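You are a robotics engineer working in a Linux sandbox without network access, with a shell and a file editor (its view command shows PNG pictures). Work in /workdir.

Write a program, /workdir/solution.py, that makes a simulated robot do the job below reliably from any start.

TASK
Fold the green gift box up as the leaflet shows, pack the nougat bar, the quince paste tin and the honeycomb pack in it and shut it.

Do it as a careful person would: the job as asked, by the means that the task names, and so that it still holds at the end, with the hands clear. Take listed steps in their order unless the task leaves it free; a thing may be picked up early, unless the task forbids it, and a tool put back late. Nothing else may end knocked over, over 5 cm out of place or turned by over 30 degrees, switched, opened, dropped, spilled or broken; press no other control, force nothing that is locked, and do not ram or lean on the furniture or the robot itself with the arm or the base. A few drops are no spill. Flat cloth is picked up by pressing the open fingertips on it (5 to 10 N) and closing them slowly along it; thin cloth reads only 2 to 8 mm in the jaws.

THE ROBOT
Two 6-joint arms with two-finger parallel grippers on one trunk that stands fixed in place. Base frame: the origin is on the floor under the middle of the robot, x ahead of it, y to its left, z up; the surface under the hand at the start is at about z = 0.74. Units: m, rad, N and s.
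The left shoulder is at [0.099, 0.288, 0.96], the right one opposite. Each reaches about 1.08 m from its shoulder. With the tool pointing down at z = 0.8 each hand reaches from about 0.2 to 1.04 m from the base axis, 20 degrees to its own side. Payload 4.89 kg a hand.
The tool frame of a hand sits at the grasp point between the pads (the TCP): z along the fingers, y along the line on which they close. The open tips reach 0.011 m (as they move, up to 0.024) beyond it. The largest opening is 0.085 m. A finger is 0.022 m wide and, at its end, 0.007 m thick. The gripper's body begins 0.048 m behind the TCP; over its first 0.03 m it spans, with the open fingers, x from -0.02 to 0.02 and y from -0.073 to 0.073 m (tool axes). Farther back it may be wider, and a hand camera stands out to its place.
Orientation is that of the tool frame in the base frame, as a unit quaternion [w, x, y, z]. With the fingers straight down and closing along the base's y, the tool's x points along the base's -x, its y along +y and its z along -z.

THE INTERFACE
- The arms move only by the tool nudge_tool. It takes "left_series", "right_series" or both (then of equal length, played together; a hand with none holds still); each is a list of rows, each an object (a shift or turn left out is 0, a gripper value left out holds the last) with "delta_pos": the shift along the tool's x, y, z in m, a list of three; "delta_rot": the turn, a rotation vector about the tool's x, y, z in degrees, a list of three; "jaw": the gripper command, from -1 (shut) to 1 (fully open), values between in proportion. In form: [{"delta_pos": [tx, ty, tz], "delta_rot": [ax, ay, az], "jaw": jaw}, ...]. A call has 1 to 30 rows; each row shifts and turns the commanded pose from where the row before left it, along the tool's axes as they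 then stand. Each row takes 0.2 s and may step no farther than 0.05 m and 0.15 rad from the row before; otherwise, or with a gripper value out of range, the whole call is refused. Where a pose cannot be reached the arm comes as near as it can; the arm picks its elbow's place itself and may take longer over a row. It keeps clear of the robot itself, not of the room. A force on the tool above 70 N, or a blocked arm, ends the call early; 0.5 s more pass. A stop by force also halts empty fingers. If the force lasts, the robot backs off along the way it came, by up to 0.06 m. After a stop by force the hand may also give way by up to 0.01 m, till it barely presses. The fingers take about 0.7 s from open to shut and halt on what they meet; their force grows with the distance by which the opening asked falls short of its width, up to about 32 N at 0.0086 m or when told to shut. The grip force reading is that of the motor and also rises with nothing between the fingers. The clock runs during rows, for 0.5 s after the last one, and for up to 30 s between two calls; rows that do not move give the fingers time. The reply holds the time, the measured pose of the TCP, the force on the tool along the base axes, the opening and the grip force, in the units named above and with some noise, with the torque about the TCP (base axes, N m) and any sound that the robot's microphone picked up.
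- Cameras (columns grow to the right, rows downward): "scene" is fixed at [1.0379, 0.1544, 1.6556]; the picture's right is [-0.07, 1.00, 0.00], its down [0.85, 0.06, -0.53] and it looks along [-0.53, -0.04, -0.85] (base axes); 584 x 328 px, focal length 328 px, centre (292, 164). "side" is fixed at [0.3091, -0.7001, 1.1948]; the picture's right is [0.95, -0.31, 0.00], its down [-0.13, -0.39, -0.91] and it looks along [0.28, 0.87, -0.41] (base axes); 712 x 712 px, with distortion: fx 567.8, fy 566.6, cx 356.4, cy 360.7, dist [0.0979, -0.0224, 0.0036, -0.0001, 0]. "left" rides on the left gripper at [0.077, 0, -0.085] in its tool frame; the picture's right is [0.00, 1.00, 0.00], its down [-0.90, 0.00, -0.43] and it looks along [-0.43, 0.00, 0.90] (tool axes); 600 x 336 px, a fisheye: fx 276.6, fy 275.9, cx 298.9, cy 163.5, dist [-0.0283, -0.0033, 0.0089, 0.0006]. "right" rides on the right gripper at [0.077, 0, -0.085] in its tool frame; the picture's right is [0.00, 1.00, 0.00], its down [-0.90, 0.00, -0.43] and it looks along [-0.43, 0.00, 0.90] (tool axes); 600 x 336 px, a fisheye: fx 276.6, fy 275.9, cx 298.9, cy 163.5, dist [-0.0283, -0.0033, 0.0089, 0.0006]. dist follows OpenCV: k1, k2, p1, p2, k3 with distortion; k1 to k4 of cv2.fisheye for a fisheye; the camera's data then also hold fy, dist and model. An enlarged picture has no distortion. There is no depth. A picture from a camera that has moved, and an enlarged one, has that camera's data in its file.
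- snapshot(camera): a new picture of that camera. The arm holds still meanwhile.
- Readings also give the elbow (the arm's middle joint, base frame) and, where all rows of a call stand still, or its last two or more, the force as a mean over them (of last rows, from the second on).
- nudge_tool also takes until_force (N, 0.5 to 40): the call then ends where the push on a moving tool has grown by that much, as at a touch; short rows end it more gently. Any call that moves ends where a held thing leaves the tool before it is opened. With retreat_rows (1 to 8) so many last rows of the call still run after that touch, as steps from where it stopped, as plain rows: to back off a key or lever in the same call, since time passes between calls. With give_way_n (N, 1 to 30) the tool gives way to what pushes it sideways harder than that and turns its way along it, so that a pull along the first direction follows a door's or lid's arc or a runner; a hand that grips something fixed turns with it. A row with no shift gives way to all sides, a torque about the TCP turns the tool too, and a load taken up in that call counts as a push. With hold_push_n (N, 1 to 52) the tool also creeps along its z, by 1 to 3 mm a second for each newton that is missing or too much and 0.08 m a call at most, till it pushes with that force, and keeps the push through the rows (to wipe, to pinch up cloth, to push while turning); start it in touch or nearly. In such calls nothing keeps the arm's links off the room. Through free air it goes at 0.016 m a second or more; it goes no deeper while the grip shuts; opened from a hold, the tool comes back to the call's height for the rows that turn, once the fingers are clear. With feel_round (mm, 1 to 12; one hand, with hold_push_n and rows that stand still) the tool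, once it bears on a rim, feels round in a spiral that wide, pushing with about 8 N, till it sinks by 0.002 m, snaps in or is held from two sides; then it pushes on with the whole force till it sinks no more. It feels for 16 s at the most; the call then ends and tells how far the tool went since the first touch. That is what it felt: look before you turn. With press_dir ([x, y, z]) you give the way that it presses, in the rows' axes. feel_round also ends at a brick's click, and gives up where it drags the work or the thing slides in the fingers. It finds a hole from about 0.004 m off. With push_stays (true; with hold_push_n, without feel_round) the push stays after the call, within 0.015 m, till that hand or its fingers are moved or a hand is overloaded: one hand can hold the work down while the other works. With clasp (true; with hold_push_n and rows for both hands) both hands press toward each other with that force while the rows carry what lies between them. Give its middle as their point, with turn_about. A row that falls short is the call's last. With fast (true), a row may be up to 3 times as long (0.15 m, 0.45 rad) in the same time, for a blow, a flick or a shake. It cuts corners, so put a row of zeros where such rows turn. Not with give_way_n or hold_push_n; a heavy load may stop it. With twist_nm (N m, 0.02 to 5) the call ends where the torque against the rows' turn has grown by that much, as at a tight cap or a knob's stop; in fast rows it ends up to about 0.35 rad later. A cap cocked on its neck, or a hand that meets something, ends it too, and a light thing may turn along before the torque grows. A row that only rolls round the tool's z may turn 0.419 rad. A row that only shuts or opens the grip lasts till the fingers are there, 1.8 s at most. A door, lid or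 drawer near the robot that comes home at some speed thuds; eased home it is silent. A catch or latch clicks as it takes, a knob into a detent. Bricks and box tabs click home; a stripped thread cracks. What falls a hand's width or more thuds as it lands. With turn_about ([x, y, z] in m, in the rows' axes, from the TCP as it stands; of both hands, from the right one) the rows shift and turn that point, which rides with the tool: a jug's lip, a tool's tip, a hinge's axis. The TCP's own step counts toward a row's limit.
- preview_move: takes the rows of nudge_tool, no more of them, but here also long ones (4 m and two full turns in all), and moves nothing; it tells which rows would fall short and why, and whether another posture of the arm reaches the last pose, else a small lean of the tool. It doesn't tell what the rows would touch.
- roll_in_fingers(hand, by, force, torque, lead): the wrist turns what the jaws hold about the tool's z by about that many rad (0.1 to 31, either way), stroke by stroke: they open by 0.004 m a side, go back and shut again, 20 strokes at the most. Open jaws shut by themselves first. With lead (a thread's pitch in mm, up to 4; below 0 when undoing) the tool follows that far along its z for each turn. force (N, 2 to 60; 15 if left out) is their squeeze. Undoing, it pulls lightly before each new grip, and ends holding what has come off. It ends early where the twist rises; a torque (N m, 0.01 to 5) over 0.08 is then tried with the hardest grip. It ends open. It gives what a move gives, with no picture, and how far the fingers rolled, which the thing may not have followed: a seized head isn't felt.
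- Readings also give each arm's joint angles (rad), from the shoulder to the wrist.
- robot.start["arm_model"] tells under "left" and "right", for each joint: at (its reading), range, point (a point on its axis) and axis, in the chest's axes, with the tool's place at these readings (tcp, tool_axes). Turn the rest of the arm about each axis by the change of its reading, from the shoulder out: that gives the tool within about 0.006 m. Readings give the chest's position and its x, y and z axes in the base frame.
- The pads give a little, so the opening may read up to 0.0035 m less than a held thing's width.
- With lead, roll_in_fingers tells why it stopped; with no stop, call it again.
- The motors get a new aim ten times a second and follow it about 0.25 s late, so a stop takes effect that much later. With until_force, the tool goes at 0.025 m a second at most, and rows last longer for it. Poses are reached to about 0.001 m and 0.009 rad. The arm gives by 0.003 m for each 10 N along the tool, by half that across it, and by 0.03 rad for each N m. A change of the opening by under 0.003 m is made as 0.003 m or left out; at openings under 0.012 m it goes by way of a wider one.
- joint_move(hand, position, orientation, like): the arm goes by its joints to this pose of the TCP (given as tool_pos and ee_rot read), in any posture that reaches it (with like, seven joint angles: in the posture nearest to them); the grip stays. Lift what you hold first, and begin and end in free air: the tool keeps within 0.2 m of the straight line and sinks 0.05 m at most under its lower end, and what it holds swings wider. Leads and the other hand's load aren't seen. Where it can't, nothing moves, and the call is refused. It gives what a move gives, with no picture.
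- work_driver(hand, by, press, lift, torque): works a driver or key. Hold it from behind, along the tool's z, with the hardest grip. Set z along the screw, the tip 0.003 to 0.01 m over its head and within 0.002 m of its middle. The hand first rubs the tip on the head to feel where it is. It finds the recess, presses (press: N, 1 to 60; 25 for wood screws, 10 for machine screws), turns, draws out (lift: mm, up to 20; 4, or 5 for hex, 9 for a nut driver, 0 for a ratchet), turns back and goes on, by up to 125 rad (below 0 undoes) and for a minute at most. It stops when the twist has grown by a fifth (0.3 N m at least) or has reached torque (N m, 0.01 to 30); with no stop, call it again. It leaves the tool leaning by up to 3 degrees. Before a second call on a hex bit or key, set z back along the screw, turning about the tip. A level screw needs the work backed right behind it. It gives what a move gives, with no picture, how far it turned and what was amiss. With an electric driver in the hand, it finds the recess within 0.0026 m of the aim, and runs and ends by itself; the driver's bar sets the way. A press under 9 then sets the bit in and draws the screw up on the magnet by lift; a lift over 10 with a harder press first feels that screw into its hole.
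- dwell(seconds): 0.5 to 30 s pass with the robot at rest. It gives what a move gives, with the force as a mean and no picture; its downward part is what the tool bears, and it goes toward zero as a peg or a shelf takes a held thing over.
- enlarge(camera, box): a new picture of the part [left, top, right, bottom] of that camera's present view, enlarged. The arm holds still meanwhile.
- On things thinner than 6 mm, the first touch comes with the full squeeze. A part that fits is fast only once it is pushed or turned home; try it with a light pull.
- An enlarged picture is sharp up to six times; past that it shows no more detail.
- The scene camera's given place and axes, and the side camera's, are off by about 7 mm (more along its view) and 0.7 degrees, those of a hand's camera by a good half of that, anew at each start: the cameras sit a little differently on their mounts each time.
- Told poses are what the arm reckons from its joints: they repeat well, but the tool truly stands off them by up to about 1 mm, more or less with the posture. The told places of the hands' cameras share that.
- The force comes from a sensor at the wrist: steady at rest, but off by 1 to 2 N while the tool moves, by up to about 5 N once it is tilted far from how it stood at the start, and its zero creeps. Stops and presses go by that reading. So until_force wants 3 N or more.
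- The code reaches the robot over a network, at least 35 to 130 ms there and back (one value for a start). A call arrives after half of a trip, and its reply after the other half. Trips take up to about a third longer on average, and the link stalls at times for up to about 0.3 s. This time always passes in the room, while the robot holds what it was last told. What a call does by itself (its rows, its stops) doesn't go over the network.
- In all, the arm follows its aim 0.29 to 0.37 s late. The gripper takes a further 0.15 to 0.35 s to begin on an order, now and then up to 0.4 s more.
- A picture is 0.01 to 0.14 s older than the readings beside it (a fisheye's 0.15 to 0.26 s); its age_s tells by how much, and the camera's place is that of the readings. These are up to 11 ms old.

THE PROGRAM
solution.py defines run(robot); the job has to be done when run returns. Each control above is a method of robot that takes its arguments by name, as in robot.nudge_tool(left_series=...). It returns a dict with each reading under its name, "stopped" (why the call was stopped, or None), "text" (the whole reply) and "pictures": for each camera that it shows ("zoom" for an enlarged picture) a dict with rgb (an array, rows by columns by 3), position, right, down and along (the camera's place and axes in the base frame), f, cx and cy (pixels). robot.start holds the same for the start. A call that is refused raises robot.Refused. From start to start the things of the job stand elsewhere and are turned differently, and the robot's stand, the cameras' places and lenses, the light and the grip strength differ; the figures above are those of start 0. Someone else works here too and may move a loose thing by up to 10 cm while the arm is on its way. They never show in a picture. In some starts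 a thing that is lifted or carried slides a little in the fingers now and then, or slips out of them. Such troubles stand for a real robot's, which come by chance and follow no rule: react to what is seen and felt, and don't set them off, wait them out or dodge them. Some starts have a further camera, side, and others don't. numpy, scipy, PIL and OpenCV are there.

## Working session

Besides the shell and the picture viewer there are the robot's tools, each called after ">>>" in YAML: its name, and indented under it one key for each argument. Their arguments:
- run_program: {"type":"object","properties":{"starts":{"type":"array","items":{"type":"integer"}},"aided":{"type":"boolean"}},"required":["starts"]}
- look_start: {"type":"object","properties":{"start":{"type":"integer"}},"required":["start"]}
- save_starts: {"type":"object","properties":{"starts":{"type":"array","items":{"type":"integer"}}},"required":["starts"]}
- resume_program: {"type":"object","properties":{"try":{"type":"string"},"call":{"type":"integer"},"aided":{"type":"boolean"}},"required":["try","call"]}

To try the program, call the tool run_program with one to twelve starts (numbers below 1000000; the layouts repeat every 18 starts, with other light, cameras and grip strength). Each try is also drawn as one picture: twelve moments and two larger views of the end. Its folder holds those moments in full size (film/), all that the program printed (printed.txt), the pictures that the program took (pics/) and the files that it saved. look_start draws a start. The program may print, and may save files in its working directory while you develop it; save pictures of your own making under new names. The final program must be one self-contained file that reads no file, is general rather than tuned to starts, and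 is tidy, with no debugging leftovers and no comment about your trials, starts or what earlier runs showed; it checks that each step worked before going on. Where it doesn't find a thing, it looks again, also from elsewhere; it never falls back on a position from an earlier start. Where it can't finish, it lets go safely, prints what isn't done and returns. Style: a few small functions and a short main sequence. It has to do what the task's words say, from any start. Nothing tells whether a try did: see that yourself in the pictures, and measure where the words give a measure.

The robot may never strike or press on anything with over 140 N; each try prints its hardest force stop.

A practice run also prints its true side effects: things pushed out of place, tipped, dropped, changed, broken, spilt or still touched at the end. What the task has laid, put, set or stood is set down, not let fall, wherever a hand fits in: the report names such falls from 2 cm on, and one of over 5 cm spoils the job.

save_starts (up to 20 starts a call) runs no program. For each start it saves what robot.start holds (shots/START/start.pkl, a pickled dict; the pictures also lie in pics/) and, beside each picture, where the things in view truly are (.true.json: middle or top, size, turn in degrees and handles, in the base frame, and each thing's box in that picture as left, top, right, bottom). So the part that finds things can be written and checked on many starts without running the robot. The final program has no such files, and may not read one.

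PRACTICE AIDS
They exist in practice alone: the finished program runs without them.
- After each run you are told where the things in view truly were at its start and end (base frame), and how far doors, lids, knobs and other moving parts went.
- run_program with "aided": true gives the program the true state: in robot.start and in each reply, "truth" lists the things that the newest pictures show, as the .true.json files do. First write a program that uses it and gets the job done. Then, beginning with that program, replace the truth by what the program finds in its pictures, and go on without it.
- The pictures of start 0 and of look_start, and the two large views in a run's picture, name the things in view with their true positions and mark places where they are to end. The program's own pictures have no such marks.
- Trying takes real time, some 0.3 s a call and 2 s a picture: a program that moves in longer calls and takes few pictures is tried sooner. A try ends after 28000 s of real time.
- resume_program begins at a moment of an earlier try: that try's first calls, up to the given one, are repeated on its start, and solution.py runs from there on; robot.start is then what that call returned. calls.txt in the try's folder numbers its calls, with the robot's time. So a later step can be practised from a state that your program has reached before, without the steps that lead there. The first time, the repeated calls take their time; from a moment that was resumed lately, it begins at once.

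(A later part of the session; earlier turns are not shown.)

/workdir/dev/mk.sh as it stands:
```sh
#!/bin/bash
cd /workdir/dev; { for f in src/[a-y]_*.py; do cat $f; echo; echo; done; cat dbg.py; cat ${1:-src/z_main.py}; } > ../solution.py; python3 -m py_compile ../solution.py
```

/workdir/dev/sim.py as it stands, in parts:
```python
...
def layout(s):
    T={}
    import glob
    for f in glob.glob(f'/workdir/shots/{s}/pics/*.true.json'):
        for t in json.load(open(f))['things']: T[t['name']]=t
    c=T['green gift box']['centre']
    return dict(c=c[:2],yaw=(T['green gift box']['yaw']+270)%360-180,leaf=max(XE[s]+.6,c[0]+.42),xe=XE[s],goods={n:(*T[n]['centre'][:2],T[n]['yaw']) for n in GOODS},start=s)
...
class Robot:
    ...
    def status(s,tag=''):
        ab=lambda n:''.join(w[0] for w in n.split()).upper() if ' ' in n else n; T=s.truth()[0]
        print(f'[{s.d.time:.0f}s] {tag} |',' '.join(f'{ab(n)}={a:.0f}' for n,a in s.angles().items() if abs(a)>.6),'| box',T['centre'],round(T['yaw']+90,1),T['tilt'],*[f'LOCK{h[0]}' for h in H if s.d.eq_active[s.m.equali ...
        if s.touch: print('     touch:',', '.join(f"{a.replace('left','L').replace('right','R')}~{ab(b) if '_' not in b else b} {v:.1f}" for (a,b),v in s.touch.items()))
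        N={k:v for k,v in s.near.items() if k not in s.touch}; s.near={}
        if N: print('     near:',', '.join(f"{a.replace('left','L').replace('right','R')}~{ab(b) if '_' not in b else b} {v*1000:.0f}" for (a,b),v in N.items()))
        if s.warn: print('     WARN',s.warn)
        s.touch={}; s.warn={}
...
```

>>> run_program:
  starts: [0,2,9,13,14,5]
  aided: true

```text
start 0: the program crashed; ended at 0 s after 0 calls; force stops 0; side effects: none; picture: runs/014_start0/film.png
truly, at the start (base frame, m): green gift box middle [0.45, 0.082, 0.741], turned -84.0 degrees; nougat bar middle [0.539, -0.22, 0.749], turned 166.0 degrees; green gift box inside top [0.454, 0.083, 0.743], turned -84.0 degrees; quince paste tin middle [0.46, 0.486, 0.749], turned -146.0 degrees; honeycomb pack middle [0.398, 0.383, 0.749], turned -177.0 degrees; green gift box right back ear middle [0.561, -0.042, 0.741], turned to 0.0 degrees (shut 90.0, open 0.0); green gift box right outer wall middle [0.465, -0.058, 0.741], turned to 0.0 degrees (shut 90.0, open 0.0); green gift box right wall top middle [0.468, -0.094, 0.741], turned to 0.0 degrees (shut 90.0, open 0.0); green gift box right lid wing middle [0.66, -0.018, 0.741], turned to 0.0 degrees (shut 90.0, open 0.0); green gift box right inner wall middle [0.472, -0.129, 0.741], turned to 0.0 degrees (shut 90.0, open 0.0); green gift box back wall middle [0.549, 0.092, 0.741], turned to -0.0 degrees (shut 90.0, open 0.0); green gift box lid middle [0.646, 0.102, 0.741], turned to -0.0 degrees (shut 90.0, open 0.0); green gift box right front ear middle [0.367, -0.062, 0.741], turned to -0.0 degrees (shut 90.0, open 0.0); green gift box left lid wing middle [0.635, 0.223, 0.741], turned to 0.0 degrees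 (shut 90.0, open 0.0); green gift box left back ear middle [0.534, 0.226, 0.741], turned to 0.0 degrees (shut 90.0, open 0.0); green gift box left inner wall middle [0.429, 0.293, 0.741], turned to 0.0 degrees (shut 90.0, open 0.0)
truly, at the end (base frame, m): green gift box middle [0.45, 0.082, 0.741], turned -84.0 degrees; nougat bar middle [0.539, -0.22, 0.749], turned 166.0 degrees; green gift box inside top [0.454, 0.083, 0.743], turned -84.0 degrees; quince paste tin middle [0.46, 0.486, 0.749], turned -146.0 degrees; honeycomb pack middle [0.398, 0.383, 0.749], turned -177.0 degrees; green gift box right back ear middle [0.561, -0.042, 0.741], turned to 0.0 degrees (shut 90.0, open 0.0); green gift box right outer wall middle [0.465, -0.058, 0.741], turned to 0.0 degrees (shut 90.0, open 0.0); green gift box right wall top middle [0.468, -0.094, 0.741], turned to 0.0 degrees (shut 90.0, open 0.0); green gift box right lid wing middle [0.66, -0.018, 0.741], turned to 0.0 degrees (shut 90.0, open 0.0); green gift box right inner wall middle [0.472, -0.129, 0.741], turned to 0.0 degrees (shut 90.0, open 0.0); green gift box back wall middle [0.549, 0.092, 0.741], turned to -0.0 degrees (shut 90.0, open 0.0); green gift box lid middle [0.646, 0.102, 0.741], turned to -0.0 degrees (shut 90.0, open 0.0); green gift box right front ear middle [0.367, -0.062, 0.741], turned to -0.0 degrees (shut 90.0, open 0.0); green gift box left lid wing middle [0.635, 0.223, 0.741], turned to 0.0 degrees (shut 90.0, open 0.0); green gift box left back ear middle [0.534, 0.226, 0.741], turned to 0.0 degrees (shut 90.0, open 0.0); green gift box left inner wall middle [0.429, 0.293, 0.741], turned to 0.0 degrees (shut 90.0, open 0.0)
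truly, parts that move: green gift box right back ear turns from 90 (shut) to 0 (open) degrees: 0 at the start, 0 to 0 on the way, 0 at the end; green gift box right outer wall turns from 90 (shut) to 0 (open) degrees: 0 at the start, 0 to 0 on the way, 0 at the end; green gift box right wall top turns from 90 (shut) to 0 (open) degrees: 0 at the start, 0 to 0 on the way, 0 at the end; green gift box right lid wing turns from 90 (shut) to 0 (open) degrees: 0 at the start, 0 to 0 on the way, 0 at the end; green gift box right inner wall turns from 90 (shut) to 0 (open) degrees: 0 at the start, 0 to 0 on the way, 0 at the end; green gift box back wall turns from 90 (shut) to 0 (open) degrees: -0 at the start, -0 to -0 on the way, -0 at the end; green gift box lid turns from 90 (shut) to 0 (open) degrees: -0 at the start, -0 to -0 on the way, -0 at the end; green gift box right front ear turns from 90 (shut) to 0 (open) degrees: -0 at the start, -0 to -0 on the way, -0 at the end
Traceback (most recent call last):
  File "solution.py", line 999, in run
    begin(arms)
    ~~~~~^^^^^^
  File "solution.py", line 955, in begin
    def begin(arms): ARMS[:]=[arms]; dbg('start')
                                     ^^^
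NameError: name 'dbg' is not defined

start 2: the program crashed; ended at 0 s after 0 calls; force stops 0; side effects: none; picture: runs/014_start2/film.png
truly, at the start (base frame, m): green gift box middle [0.668, -0.049, 0.741], turned 153.0 degrees; nougat bar middle [0.569, -0.426, 0.749], turned 158.0 degrees; green gift box inside top [0.667, -0.052, 0.743], turned 153.0 degrees; quince paste tin middle [0.474, 0.272, 0.749], turned 16.0 degrees; honeycomb pack middle [0.668, 0.401, 0.749], turned -34.0 degrees; green gift box left lid wing middle [0.687, -0.28, 0.741], turned to 0.0 degrees (shut 90.0, open 0.0); green gift box lid middle [0.58, -0.224, 0.741], turned to 0.0 degrees (shut 90.0, open 0.0); green gift box left back ear middle [0.745, -0.197, 0.741], turned to 0.0 degrees (shut 90.0, open 0.0); green gift box tuck flap middle [0.537, -0.308, 0.741], turned to -0.0 degrees (shut 90.0, open 0.0); green gift box back wall middle [0.624, -0.137, 0.741], turned to -0.0 degrees (shut 90.0, open 0.0); green gift box left outer wall middle [0.794, -0.112, 0.741], turned to 0.0 degrees (shut 90.0, open 0.0); green gift box left wall top middle [0.826, -0.128, 0.741], turned to 0.0 degrees (shut 90.0, open 0.0); green gift box left inner wall middle [0.858, -0.144, 0.741], turned to 0.0 degrees (shut 90.0, open 0.0); green gift box right lid wing middle [0.471, -0.171, 0.741], turned to 0.0 degrees (shut 90.0, open 0.0); green gift box right front ear middle [0.592, 0.099, 0.741], turned to -0.0 degrees (shut 90.0, open 0.0); green gift box right back ear middle [0.504, -0.075, 0.741], turned to 0.0 degrees (shut 90.0, open 0.0)
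truly, at the end (base frame, m): green gift box middle [0.668, -0.049, 0.741], turned 153.0 degrees; nougat bar middle [0.569, -0.426, 0.749], turned 158.0 degrees; green gift box inside top [0.667, -0.052, 0.743], turned 153.0 degrees; quince paste tin middle [0.474, 0.272, 0.749], turned 16.0 degrees; honeycomb pack middle [0.668, 0.401, 0.749], turned -34.0 degrees; green gift box left lid wing middle [0.687, -0.28, 0.741], turned to 0.0 degrees (shut 90.0, open 0.0); green gift box lid middle [0.58, -0.224, 0.741], turned to 0.0 degrees (shut 90.0, open 0.0); green gift box left back ear middle [0.745, -0.197, 0.741], turned to 0.0 degrees (shut 90.0, open 0.0); green gift box tuck flap middle [0.537, -0.308, 0.741], turned to -0.0 degrees (shut 90.0, open 0.0); green gift box back wall middle [0.624, -0.137, 0.741], turned to -0.0 degrees (shut 90.0, open 0.0); green gift box left outer wall middle [0.794, -0.112, 0.741], turned to 0.0 degrees (shut 90.0, open 0.0); green gift box left wall top middle [0.826, -0.128, 0.741], turned to 0.0 degrees (shut 90.0, open 0.0); green gift box left inner wall middle [0.858, -0.144, 0.741], turned to 0.0 degrees (shut 90.0, open 0.0); green gift box right lid wing middle [0.471, -0.171, 0.741], turned to 0.0 degrees (shut 90.0, open 0.0); green gift box right front ear middle [0.592, 0.099, 0.741], turned to -0.0 degrees (shut 90.0, open 0.0); green gift box right back ear middle [0.504, -0.075, 0.741], turned to 0.0 degrees (shut 90.0, open 0.0)
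truly, parts that move: green gift box left lid wing turns from 90 (shut) to 0 (open) degrees: 0 at the start, 0 to 0 on the way, 0 at the end; green gift box lid turns from 90 (shut) to 0 (open) degrees: 0 at the start, 0 to 0 on the way, 0 at the end; green gift box left back ear turns from 90 (shut) to 0 (open) degrees: 0 at the start, 0 to 0 on the way, 0 at the end; green gift box tuck flap turns from 90 (shut) to 0 (open) degrees: -0 at the start, -0 to -0 on the way, -0 at the end; green gift box back wall turns from 90 (shut) to 0 (open) degrees: -0 at the start, -0 to -0 on the way, -0 at the end; green gift box left outer wall turns from 90 (shut) to 0 (open) degrees: 0 at the start, 0 to 0 on the way, 0 at the end; green gift box left wall top turns from 90 (shut) to 0 (open) degrees: 0 at the start, 0 to 0 on the way, 0 at the end; green gift box left inner wall turns from 90 (shut) to 0 (open) degrees: 0 at the start, 0 to 0 on the way, 0 at the end
Traceback (most recent call last):
  File "solution.py", line 999, in run
    begin(arms)
    ~~~~~^^^^^^
  File "solution.py", line 955, in begin
    def begin(arms): ARMS[:]=[arms]; dbg('start')
                                     ^^^
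NameError: name 'dbg' is not defined

start 9: the program crashed; ended at 0 s after 0 calls; force stops 0; side effects: none; picture: runs/014_start9/film.png
truly, at the start (base frame, m): green gift box middle [0.625, -0.091, 0.741], turned -33.0 degrees; nougat bar middle [0.717, -0.463, 0.749], turned -13.0 degrees; green gift box inside top [0.628, -0.087, 0.743], turned -33.0 degrees; quince paste tin middle [0.524, 0.248, 0.749], turned -151.0 degrees; honeycomb pack middle [0.581, 0.414, 0.749], turned -56.0 degrees; green gift box right front ear middle [0.686, -0.246, 0.741], turned to -0.0 degrees (shut 90.0, open 0.0); green gift box left lid wing middle [0.63, 0.141, 0.741], turned to 0.0 degrees (shut 90.0, open 0.0); green gift box front wall middle [0.572, -0.174, 0.741], turned to 0.0 degrees (shut 90.0, open 0.0); green gift box right outer wall middle [0.744, -0.167, 0.741], turned to 0.0 degrees (shut 90.0, open 0.0); green gift box right wall top middle [0.774, -0.186, 0.741], turned to 0.0 degrees (shut 90.0, open 0.0); green gift box right inner wall middle [0.804, -0.206, 0.741], turned to 0.0 degrees (shut 90.0, open 0.0); green gift box left back ear middle [0.565, 0.064, 0.741], turned to 0.0 degrees (shut 90.0, open 0.0); green gift box tuck flap middle [0.782, 0.153, 0.741], turned to -0.0 degrees (shut 90.0, open 0.0); green gift box lid middle [0.732, 0.074, 0.741], turned to 0.0 degrees (shut 90.0, open 0.0); green gift box left front ear middle [0.459, -0.1, 0.741], turned to -0.0 degrees (shut 90.0, open 0.0); green gift box right back ear middle [0.792, -0.082, 0.741], turned to 0.0 degrees (shut 90.0, open 0.0)
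truly, at the end (base frame, m): green gift box middle [0.625, -0.091, 0.741], turned -33.0 degrees; nougat bar middle [0.717, -0.463, 0.749], turned -13.0 degrees; green gift box inside top [0.628, -0.087, 0.743], turned -33.0 degrees; quince paste tin middle [0.524, 0.248, 0.749], turned -151.0 degrees; honeycomb pack middle [0.581, 0.414, 0.749], turned -56.0 degrees; green gift box right front ear middle [0.686, -0.246, 0.741], turned to -0.0 degrees (shut 90.0, open 0.0); green gift box left lid wing middle [0.63, 0.141, 0.741], turned to 0.0 degrees (shut 90.0, open 0.0); green gift box front wall middle [0.572, -0.174, 0.741], turned to 0.0 degrees (shut 90.0, open 0.0); green gift box right outer wall middle [0.744, -0.167, 0.741], turned to 0.0 degrees (shut 90.0, open 0.0); green gift box right wall top middle [0.774, -0.186, 0.741], turned to 0.0 degrees (shut 90.0, open 0.0); green gift box right inner wall middle [0.804, -0.206, 0.741], turned to 0.0 degrees (shut 90.0, open 0.0); green gift box left back ear middle [0.565, 0.064, 0.741], turned to 0.0 degrees (shut 90.0, open 0.0); green gift box tuck flap middle [0.782, 0.153, 0.741], turned to -0.0 degrees (shut 90.0, open 0.0); green gift box lid middle [0.732, 0.074, 0.741], turned to 0.0 degrees (shut 90.0, open 0.0); green gift box left front ear middle [0.459, -0.1, 0.741], turned to -0.0 degrees (shut 90.0, open 0.0); green gift box right back ear middle [0.792, -0.082, 0.741], turned to 0.0 degrees (shut 90.0, open 0.0)
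truly, parts that move: green gift box right front ear turns from 90 (shut) to 0 (open) degrees: -0 at the start, -0 to -0 on the way, -0 at the end; green gift box left lid wing turns from 90 (shut) to 0 (open) degrees: 0 at the start, 0 to 0 on the way, 0 at the end; green gift box front wall turns from 90 (shut) to 0 (open) degrees: 0 at the start, 0 to 0 on the way, 0 at the end; green gift box right outer wall turns from 90 (shut) to 0 (open) degrees: 0 at the start, 0 to 0 on the way, 0 at the end; green gift box right wall top turns from 90 (shut) to 0 (open) degrees: 0 at the start, 0 to 0 on the way, 0 at the end; green gift box right inner wall turns from 90 (shut) to 0 (open) degrees: 0 at the start, 0 to 0 on the way, 0 at the end; green gift box left back ear turns from 90 (shut) to 0 (open) degrees: 0 at the start, 0 to 0 on the way, 0 at the end; green gift box tuck flap turns from 90 (shut) to 0 (open) degrees: -0 at the start, -0 to -0 on the way, -0 at the end
Traceback (most recent call last):
  File "solution.py", line 999, in run
    begin(arms)
    ~~~~~^^^^^^
  File "solution.py", line 955, in begin
    def begin(arms): ARMS[:]=[arms]; dbg('start')
                                     ^^^
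NameError: name 'dbg' is not defined

start 13: the program crashed; ended at 0 s after 0 calls; force stops 0; side effects: none; picture: runs/014_start13/film.png
truly, at the start (base frame, m): green gift box middle [0.743, 0.037, 0.741], turned 157.0 degrees; nougat bar middle [0.826, -0.435, 0.749], turned -61.0 degrees; green gift box inside top [0.741, 0.033, 0.743], turned 157.0 degrees; quince paste tin middle [0.644, 0.366, 0.749], turned -72.0 degrees; honeycomb pack middle [0.797, 0.449, 0.749], turned -10.0 degrees; green gift box right lid wing middle [0.554, -0.098, 0.741], turned to 0.0 degrees (shut 90.0, open 0.0); green gift box lid middle [0.666, -0.144, 0.741], turned to 0.0 degrees (shut 90.0, open 0.0); green gift box right back ear middle [0.58, 0.0, 0.741], turned to 0.0 degrees (shut 90.0, open 0.0); green gift box tuck flap middle [0.629, -0.23, 0.741], turned to -0.0 degrees (shut 90.0, open 0.0); green gift box right front ear middle [0.657, 0.18, 0.741], turned to -0.0 degrees (shut 90.0, open 0.0); green gift box right inner wall middle [0.548, 0.12, 0.741], turned to -0.0 degrees (shut 90.0, open 0.0); green gift box back wall middle [0.704, -0.054, 0.741], turned to -0.0 degrees (shut 90.0, open 0.0); green gift box right wall top middle [0.58, 0.106, 0.741], turned to -0.0 degrees (shut 90.0, open 0.0); green gift box right outer wall middle [0.613, 0.092, 0.741], turned to -0.0 degrees (shut 90.0, open 0.0); green gift box left lid wing middle [0.777, -0.193, 0.741], turned to 0.0 degrees (shut 90.0, open 0.0); green gift box front wall middle [0.781, 0.128, 0.741], turned to 0.0 degrees (shut 90.0, open 0.0)
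truly, at the end (base frame, m): green gift box middle [0.743, 0.037, 0.741], turned 157.0 degrees; nougat bar middle [0.826, -0.435, 0.749], turned -61.0 degrees; green gift box inside top [0.741, 0.033, 0.743], turned 157.0 degrees; quince paste tin middle [0.644, 0.366, 0.749], turned -72.0 degrees; honeycomb pack middle [0.797, 0.449, 0.749], turned -10.0 degrees; green gift box right lid wing middle [0.554, -0.098, 0.741], turned to 0.0 degrees (shut 90.0, open 0.0); green gift box lid middle [0.666, -0.144, 0.741], turned to 0.0 degrees (shut 90.0, open 0.0); green gift box right back ear middle [0.58, 0.0, 0.741], turned to 0.0 degrees (shut 90.0, open 0.0); green gift box tuck flap middle [0.629, -0.23, 0.741], turned to -0.0 degrees (shut 90.0, open 0.0); green gift box right front ear middle [0.657, 0.18, 0.741], turned to -0.0 degrees (shut 90.0, open 0.0); green gift box right inner wall middle [0.548, 0.12, 0.741], turned to -0.0 degrees (shut 90.0, open 0.0); green gift box back wall middle [0.704, -0.054, 0.741], turned to -0.0 degrees (shut 90.0, open 0.0); green gift box right wall top middle [0.58, 0.106, 0.741], turned to -0.0 degrees (shut 90.0, open 0.0); green gift box right outer wall middle [0.613, 0.092, 0.741], turned to -0.0 degrees (shut 90.0, open 0.0); green gift box left lid wing middle [0.777, -0.193, 0.741], turned to 0.0 degrees (shut 90.0, open 0.0); green gift box front wall middle [0.781, 0.128, 0.741], turned to 0.0 degrees (shut 90.0, open 0.0)
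truly, parts that move: green gift box right lid wing turns from 90 (shut) to 0 (open) degrees: 0 at the start, 0 to 0 on the way, 0 at the end; green gift box lid turns from 90 (shut) to 0 (open) degrees: 0 at the start, 0 to 0 on the way, 0 at the end; green gift box right back ear turns from 90 (shut) to 0 (open) degrees: 0 at the start, 0 to 0 on the way, 0 at the end; green gift box tuck flap turns from 90 (shut) to 0 (open) degrees: -0 at the start, -0 to -0 on the way, -0 at the end; green gift box right front ear turns from 90 (shut) to 0 (open) degrees: -0 at the start, -0 to -0 on the way, -0 at the end; green gift box right inner wall turns from 90 (shut) to 0 (open) degrees: -0 at the start, -0 to -0 on the way, -0 at the end; green gift box back wall turns from 90 (shut) to 0 (open) degrees: -0 at the start, -0 to -0 on the way, -0 at the end; green gift box right wall top turns from 90 (shut) to 0 (open) degrees: -0 at the start, -0 to -0 on the way, -0 at the end
Traceback (most recent call last):
  File "solution.py", line 999, in run
    begin(arms)
    ~~~~~^^^^^^
  File "solution.py", line 955, in begin
    def begin(arms): ARMS[:]=[arms]; dbg('start')
                                     ^^^
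NameError: name 'dbg' is not defined

start 14: the program crashed; ended at 0 s after 0 calls; force stops 0; side effects: none; picture: runs/014_start14/film.png
truly, at the start (base frame, m): green gift box middle [0.674, 0.151, 0.741], turned -61.0 degrees; nougat bar middle [0.855, -0.246, 0.749], turned 42.0 degrees; green gift box inside top [0.678, 0.153, 0.743], turned -61.0 degrees; quince paste tin middle [0.643, 0.565, 0.749], turned 91.0 degrees; honeycomb pack middle [0.8, 0.513, 0.749], turned -162.0 degrees; green gift box left inner wall middle [0.57, 0.336, 0.741], turned to 0.0 degrees (shut 90.0, open 0.0); green gift box left wall top middle [0.587, 0.305, 0.741], turned to 0.0 degrees (shut 90.0, open 0.0); green gift box left outer wall middle [0.605, 0.274, 0.741], turned to 0.0 degrees (shut 90.0, open 0.0); green gift box right front ear middle [0.655, -0.014, 0.741], turned to -0.0 degrees (shut 90.0, open 0.0); green gift box left back ear middle [0.693, 0.317, 0.741], turned to 0.0 degrees (shut 90.0, open 0.0); green gift box left front ear middle [0.523, 0.221, 0.741], turned to -0.0 degrees (shut 90.0, open 0.0); green gift box front wall middle [0.588, 0.103, 0.741], turned to 0.0 degrees (shut 90.0, open 0.0); green gift box left lid wing middle [0.787, 0.354, 0.741], turned to 0.0 degrees (shut 90.0, open 0.0); green gift box right outer wall middle [0.744, 0.028, 0.741], turned to 0.0 degrees (shut 90.0, open 0.0); green gift box right wall top middle [0.761, -0.003, 0.741], turned to 0.0 degrees (shut 90.0, open 0.0); green gift box right inner wall middle [0.778, -0.034, 0.741], turned to 0.0 degrees (shut 90.0, open 0.0)
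truly, at the end (base frame, m): green gift box middle [0.674, 0.151, 0.741], turned -61.0 degrees; nougat bar middle [0.855, -0.246, 0.749], turned 42.0 degrees; green gift box inside top [0.678, 0.153, 0.743], turned -61.0 degrees; quince paste tin middle [0.643, 0.565, 0.749], turned 91.0 degrees; honeycomb pack middle [0.8, 0.513, 0.749], turned -162.0 degrees; green gift box left inner wall middle [0.57, 0.336, 0.741], turned to 0.0 degrees (shut 90.0, open 0.0); green gift box left wall top middle [0.587, 0.305, 0.741], turned to 0.0 degrees (shut 90.0, open 0.0); green gift box left outer wall middle [0.605, 0.274, 0.741], turned to 0.0 degrees (shut 90.0, open 0.0); green gift box right front ear middle [0.655, -0.014, 0.741], turned to -0.0 degrees (shut 90.0, open 0.0); green gift box left back ear middle [0.693, 0.317, 0.741], turned to 0.0 degrees (shut 90.0, open 0.0); green gift box left front ear middle [0.523, 0.221, 0.741], turned to -0.0 degrees (shut 90.0, open 0.0); green gift box front wall middle [0.588, 0.103, 0.741], turned to 0.0 degrees (shut 90.0, open 0.0); green gift box left lid wing middle [0.787, 0.354, 0.741], turned to 0.0 degrees (shut 90.0, open 0.0); green gift box right outer wall middle [0.744, 0.028, 0.741], turned to 0.0 degrees (shut 90.0, open 0.0); green gift box right wall top middle [0.761, -0.003, 0.741], turned to 0.0 degrees (shut 90.0, open 0.0); green gift box right inner wall middle [0.778, -0.034, 0.741], turned to 0.0 degrees (shut 90.0, open 0.0)
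truly, parts that move: green gift box left inner wall turns from 90 (shut) to 0 (open) degrees: 0 at the start, 0 to 0 on the way, 0 at the end; green gift box left wall top turns from 90 (shut) to 0 (open) degrees: 0 at the start, 0 to 0 on the way, 0 at the end; green gift box left outer wall turns from 90 (shut) to 0 (open) degrees: 0 at the start, 0 to 0 on the way, 0 at the end; green gift box right front ear turns from 90 (shut) to 0 (open) degrees: -0 at the start, -0 to -0 on the way, -0 at the end; green gift box left back ear turns from 90 (shut) to 0 (open) degrees: 0 at the start, 0 to 0 on the way, 0 at the end; green gift box left front ear turns from 90 (shut) to 0 (open) degrees: -0 at the start, -0 to -0 on the way, -0 at the end; green gift box front wall turns from 90 (shut) to 0 (open) degrees: 0 at the start, 0 to 0 on the way, 0 at the end; green gift box left lid wing turns from 90 (shut) to 0 (open) degrees: 0 at the start, 0 to 0 on the way, 0 at the end
Traceback (most recent call last):
  File "solution.py", line 999, in run
    begin(arms)
    ~~~~~^^^^^^
  File "solution.py", line 955, in begin
    def begin(arms): ARMS[:]=[arms]; dbg('start')
                                     ^^^
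NameError: name 'dbg' is not defined

start 5: the program crashed; ended at 0 s after 0 calls; force stops 0; side effects: none; picture: runs/014_start5/film.png
truly, at the start (base frame, m): green gift box middle [0.571, -0.029, 0.741], turned -144.0 degrees; nougat bar middle [0.657, -0.437, 0.749], turned 35.0 degrees; green gift box inside top [0.573, -0.033, 0.743], turned -144.0 degrees; quince paste tin middle [0.531, 0.194, 0.749], turned -77.0 degrees; honeycomb pack middle [0.659, 0.296, 0.749], turned 4.0 degrees; green gift box tuck flap middle [0.743, -0.263, 0.741], turned to -0.0 degrees (shut 90.0, open 0.0); green gift box left front ear middle [0.622, 0.129, 0.741], turned to -0.0 degrees (shut 90.0, open 0.0); green gift box lid middle [0.687, -0.188, 0.741], turned to 0.0 degrees (shut 90.0, open 0.0); green gift box right lid wing middle [0.59, -0.261, 0.741], turned to 0.0 degrees (shut 90.0, open 0.0); green gift box front wall middle [0.513, 0.05, 0.741], turned to 0.0 degrees (shut 90.0, open 0.0); green gift box left outer wall middle [0.685, 0.054, 0.741], turned to 0.0 degrees (shut 90.0, open 0.0); green gift box left wall top middle [0.714, 0.075, 0.741], turned to 0.0 degrees (shut 90.0, open 0.0); green gift box left inner wall middle [0.742, 0.096, 0.741], turned to 0.0 degrees (shut 90.0, open 0.0); green gift box left lid wing middle [0.786, -0.117, 0.741], turned to 0.0 degrees (shut 90.0, open 0.0); green gift box back wall middle [0.63, -0.109, 0.741], turned to -0.0 degrees (shut 90.0, open 0.0); green gift box right back ear middle [0.52, -0.188, 0.741], turned to 0.0 degrees (shut 90.0, open 0.0)
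truly, at the end (base frame, m): green gift box middle [0.571, -0.029, 0.741], turned -144.0 degrees; nougat bar middle [0.657, -0.437, 0.749], turned 35.0 degrees; green gift box inside top [0.573, -0.033, 0.743], turned -144.0 degrees; quince paste tin middle [0.531, 0.194, 0.749], turned -77.0 degrees; honeycomb pack middle [0.659, 0.296, 0.749], turned 4.0 degrees; green gift box tuck flap middle [0.743, -0.263, 0.741], turned to -0.0 degrees (shut 90.0, open 0.0); green gift box left front ear middle [0.622, 0.129, 0.741], turned to -0.0 degrees (shut 90.0, open 0.0); green gift box lid middle [0.687, -0.188, 0.741], turned to 0.0 degrees (shut 90.0, open 0.0); green gift box right lid wing middle [0.59, -0.261, 0.741], turned to 0.0 degrees (shut 90.0, open 0.0); green gift box front wall middle [0.513, 0.05, 0.741], turned to 0.0 degrees (shut 90.0, open 0.0); green gift box left outer wall middle [0.685, 0.054, 0.741], turned to 0.0 degrees (shut 90.0, open 0.0); green gift box left wall top middle [0.714, 0.075, 0.741], turned to 0.0 degrees (shut 90.0, open 0.0); green gift box left inner wall middle [0.742, 0.096, 0.741], turned to 0.0 degrees (shut 90.0, open 0.0); green gift box left lid wing middle [0.786, -0.117, 0.741], turned to 0.0 degrees (shut 90.0, open 0.0); green gift box back wall middle [0.63, -0.109, 0.741], turned to -0.0 degrees (shut 90.0, open 0.0); green gift box right back ear middle [0.52, -0.188, 0.741], turned to 0.0 degrees (shut 90.0, open 0.0)
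truly, parts that move: green gift box tuck flap turns from 90 (shut) to 0 (open) degrees: -0 at the start, -0 to -0 on the way, -0 at the end; green gift box left front ear turns from 90 (shut) to 0 (open) degrees: -0 at the start, -0 to -0 on the way, -0 at the end; green gift box lid turns from 90 (shut) to 0 (open) degrees: 0 at the start, 0 to 0 on the way, 0 at the end; green gift box right lid wing turns from 90 (shut) to 0 (open) degrees: 0 at the start, 0 to 0 on the way, 0 at the end; green gift box front wall turns from 90 (shut) to 0 (open) degrees: 0 at the start, 0 to 0 on the way, 0 at the end; green gift box left outer wall turns from 90 (shut) to 0 (open) degrees: 0 at the start, 0 to 0 on the way, 0 at the end; green gift box left wall top turns from 90 (shut) to 0 (open) degrees: 0 at the start, 0 to 0 on the way, 0 at the end; green gift box left inner wall turns from 90 (shut) to 0 (open) degrees: 0 at the start, 0 to 0 on the way, 0 at the end
Traceback (most recent call last):
  File "solution.py", line 999, in run
    begin(arms)
    ~~~~~^^^^^^
  File "solution.py", line 955, in begin
    def begin(arms): ARMS[:]=[arms]; dbg('start')
                                     ^^^
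NameError: name 'dbg' is not defined
```

```bash
cd /workdir/dev; echo "dbg=real_dbg" >> dbg.py; sh mk.sh; cat > rep/smoke.py <<'E'
import sys,runpy; sys.path.insert(0,'/workdir/dev'); import sim
n=int(sys.argv[1]); r=sim.Robot(sim.layout(n),seed=n); r.see()
runpy.run_path('/workdir/solution.py')['run'](r); r.status('end')
E
cd rep; python3 smoke.py 15 2>&1 | tail -7 | cut -c1-200; wc -l ../src/*.py
```

```text
[365s] pressed | BW=88 FW=88 LBE=90 LFE=90 LIW=94 LLW=89 LOW=90 LWT=86 lid=92 RBE=90 RFE=90 RIW=94 RLW=89 ROW=90 RWT=86 TF=87 | [0.6197, -0.0057, 0.7415] 0.4000000000000057 0.0 L [-0.3  2.4 10.1] R [-
[369s] shut | BW=88 FW=88 LBE=90 LFE=90 LIW=94 LLW=89 LOW=90 LWT=86 lid=92 RBE=90 RFE=90 RIW=94 RLW=89 ROW=90 RWT=86 TF=87 | [0.6197, -0.0057, 0.7415] 0.4000000000000057 0.0 L [0. 0. 0.] R [0. 0. 0.]
   . fit 185/188 [112.  73.]
   . locate at [619.9  -5.9] 0.4 error [ 0.2 -0.2] -0.0 
[372s] end | FW=88 BW=88 lid=92 TF=87 LFE=90 LBE=90 LOW=90 LWT=86 LIW=94 LLW=89 RFE=90 RBE=90 ROW=90 RWT=86 RIW=94 RLW=89 | box [0.6197, -0.0057, 0.7415] 0.4 0.0 LOCKl LOCKr
     touch: L_pad~QPT 26.5, L_pad~HP 28.2, R_pad~NB 28.4, R_pad~ROW 34.7, R_pad~RBE 2.9, L_pad~LFE 3.9, L_pad~BW 28.7, R_bracket~FW 6.3, L_pad~box 37.3, R_pad~FW 39.5, L_pad~LOW 35.8, R_knuckle~TF 0.7
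     near: L_cam~box 1, R_link~TF 1, L_link~LFE 2, L_link~LBE 2, L_knuckle~LBE 1, L_back~LLW 1, R_link~RFE 2, R_link~RBE 2, R_knuckle~RBE 1, R_back~RLW 1, L_back~lid 4, R_link~RWT 2, R_link~RIW 2, R_l
  204 ../src/a_motion.py
  250 ../src/b_sight.py
  192 ../src/c_fold.py
  172 ../src/d_place.py
   93 ../src/e_lid.py
   46 ../src/z_main.py
  957 total
```

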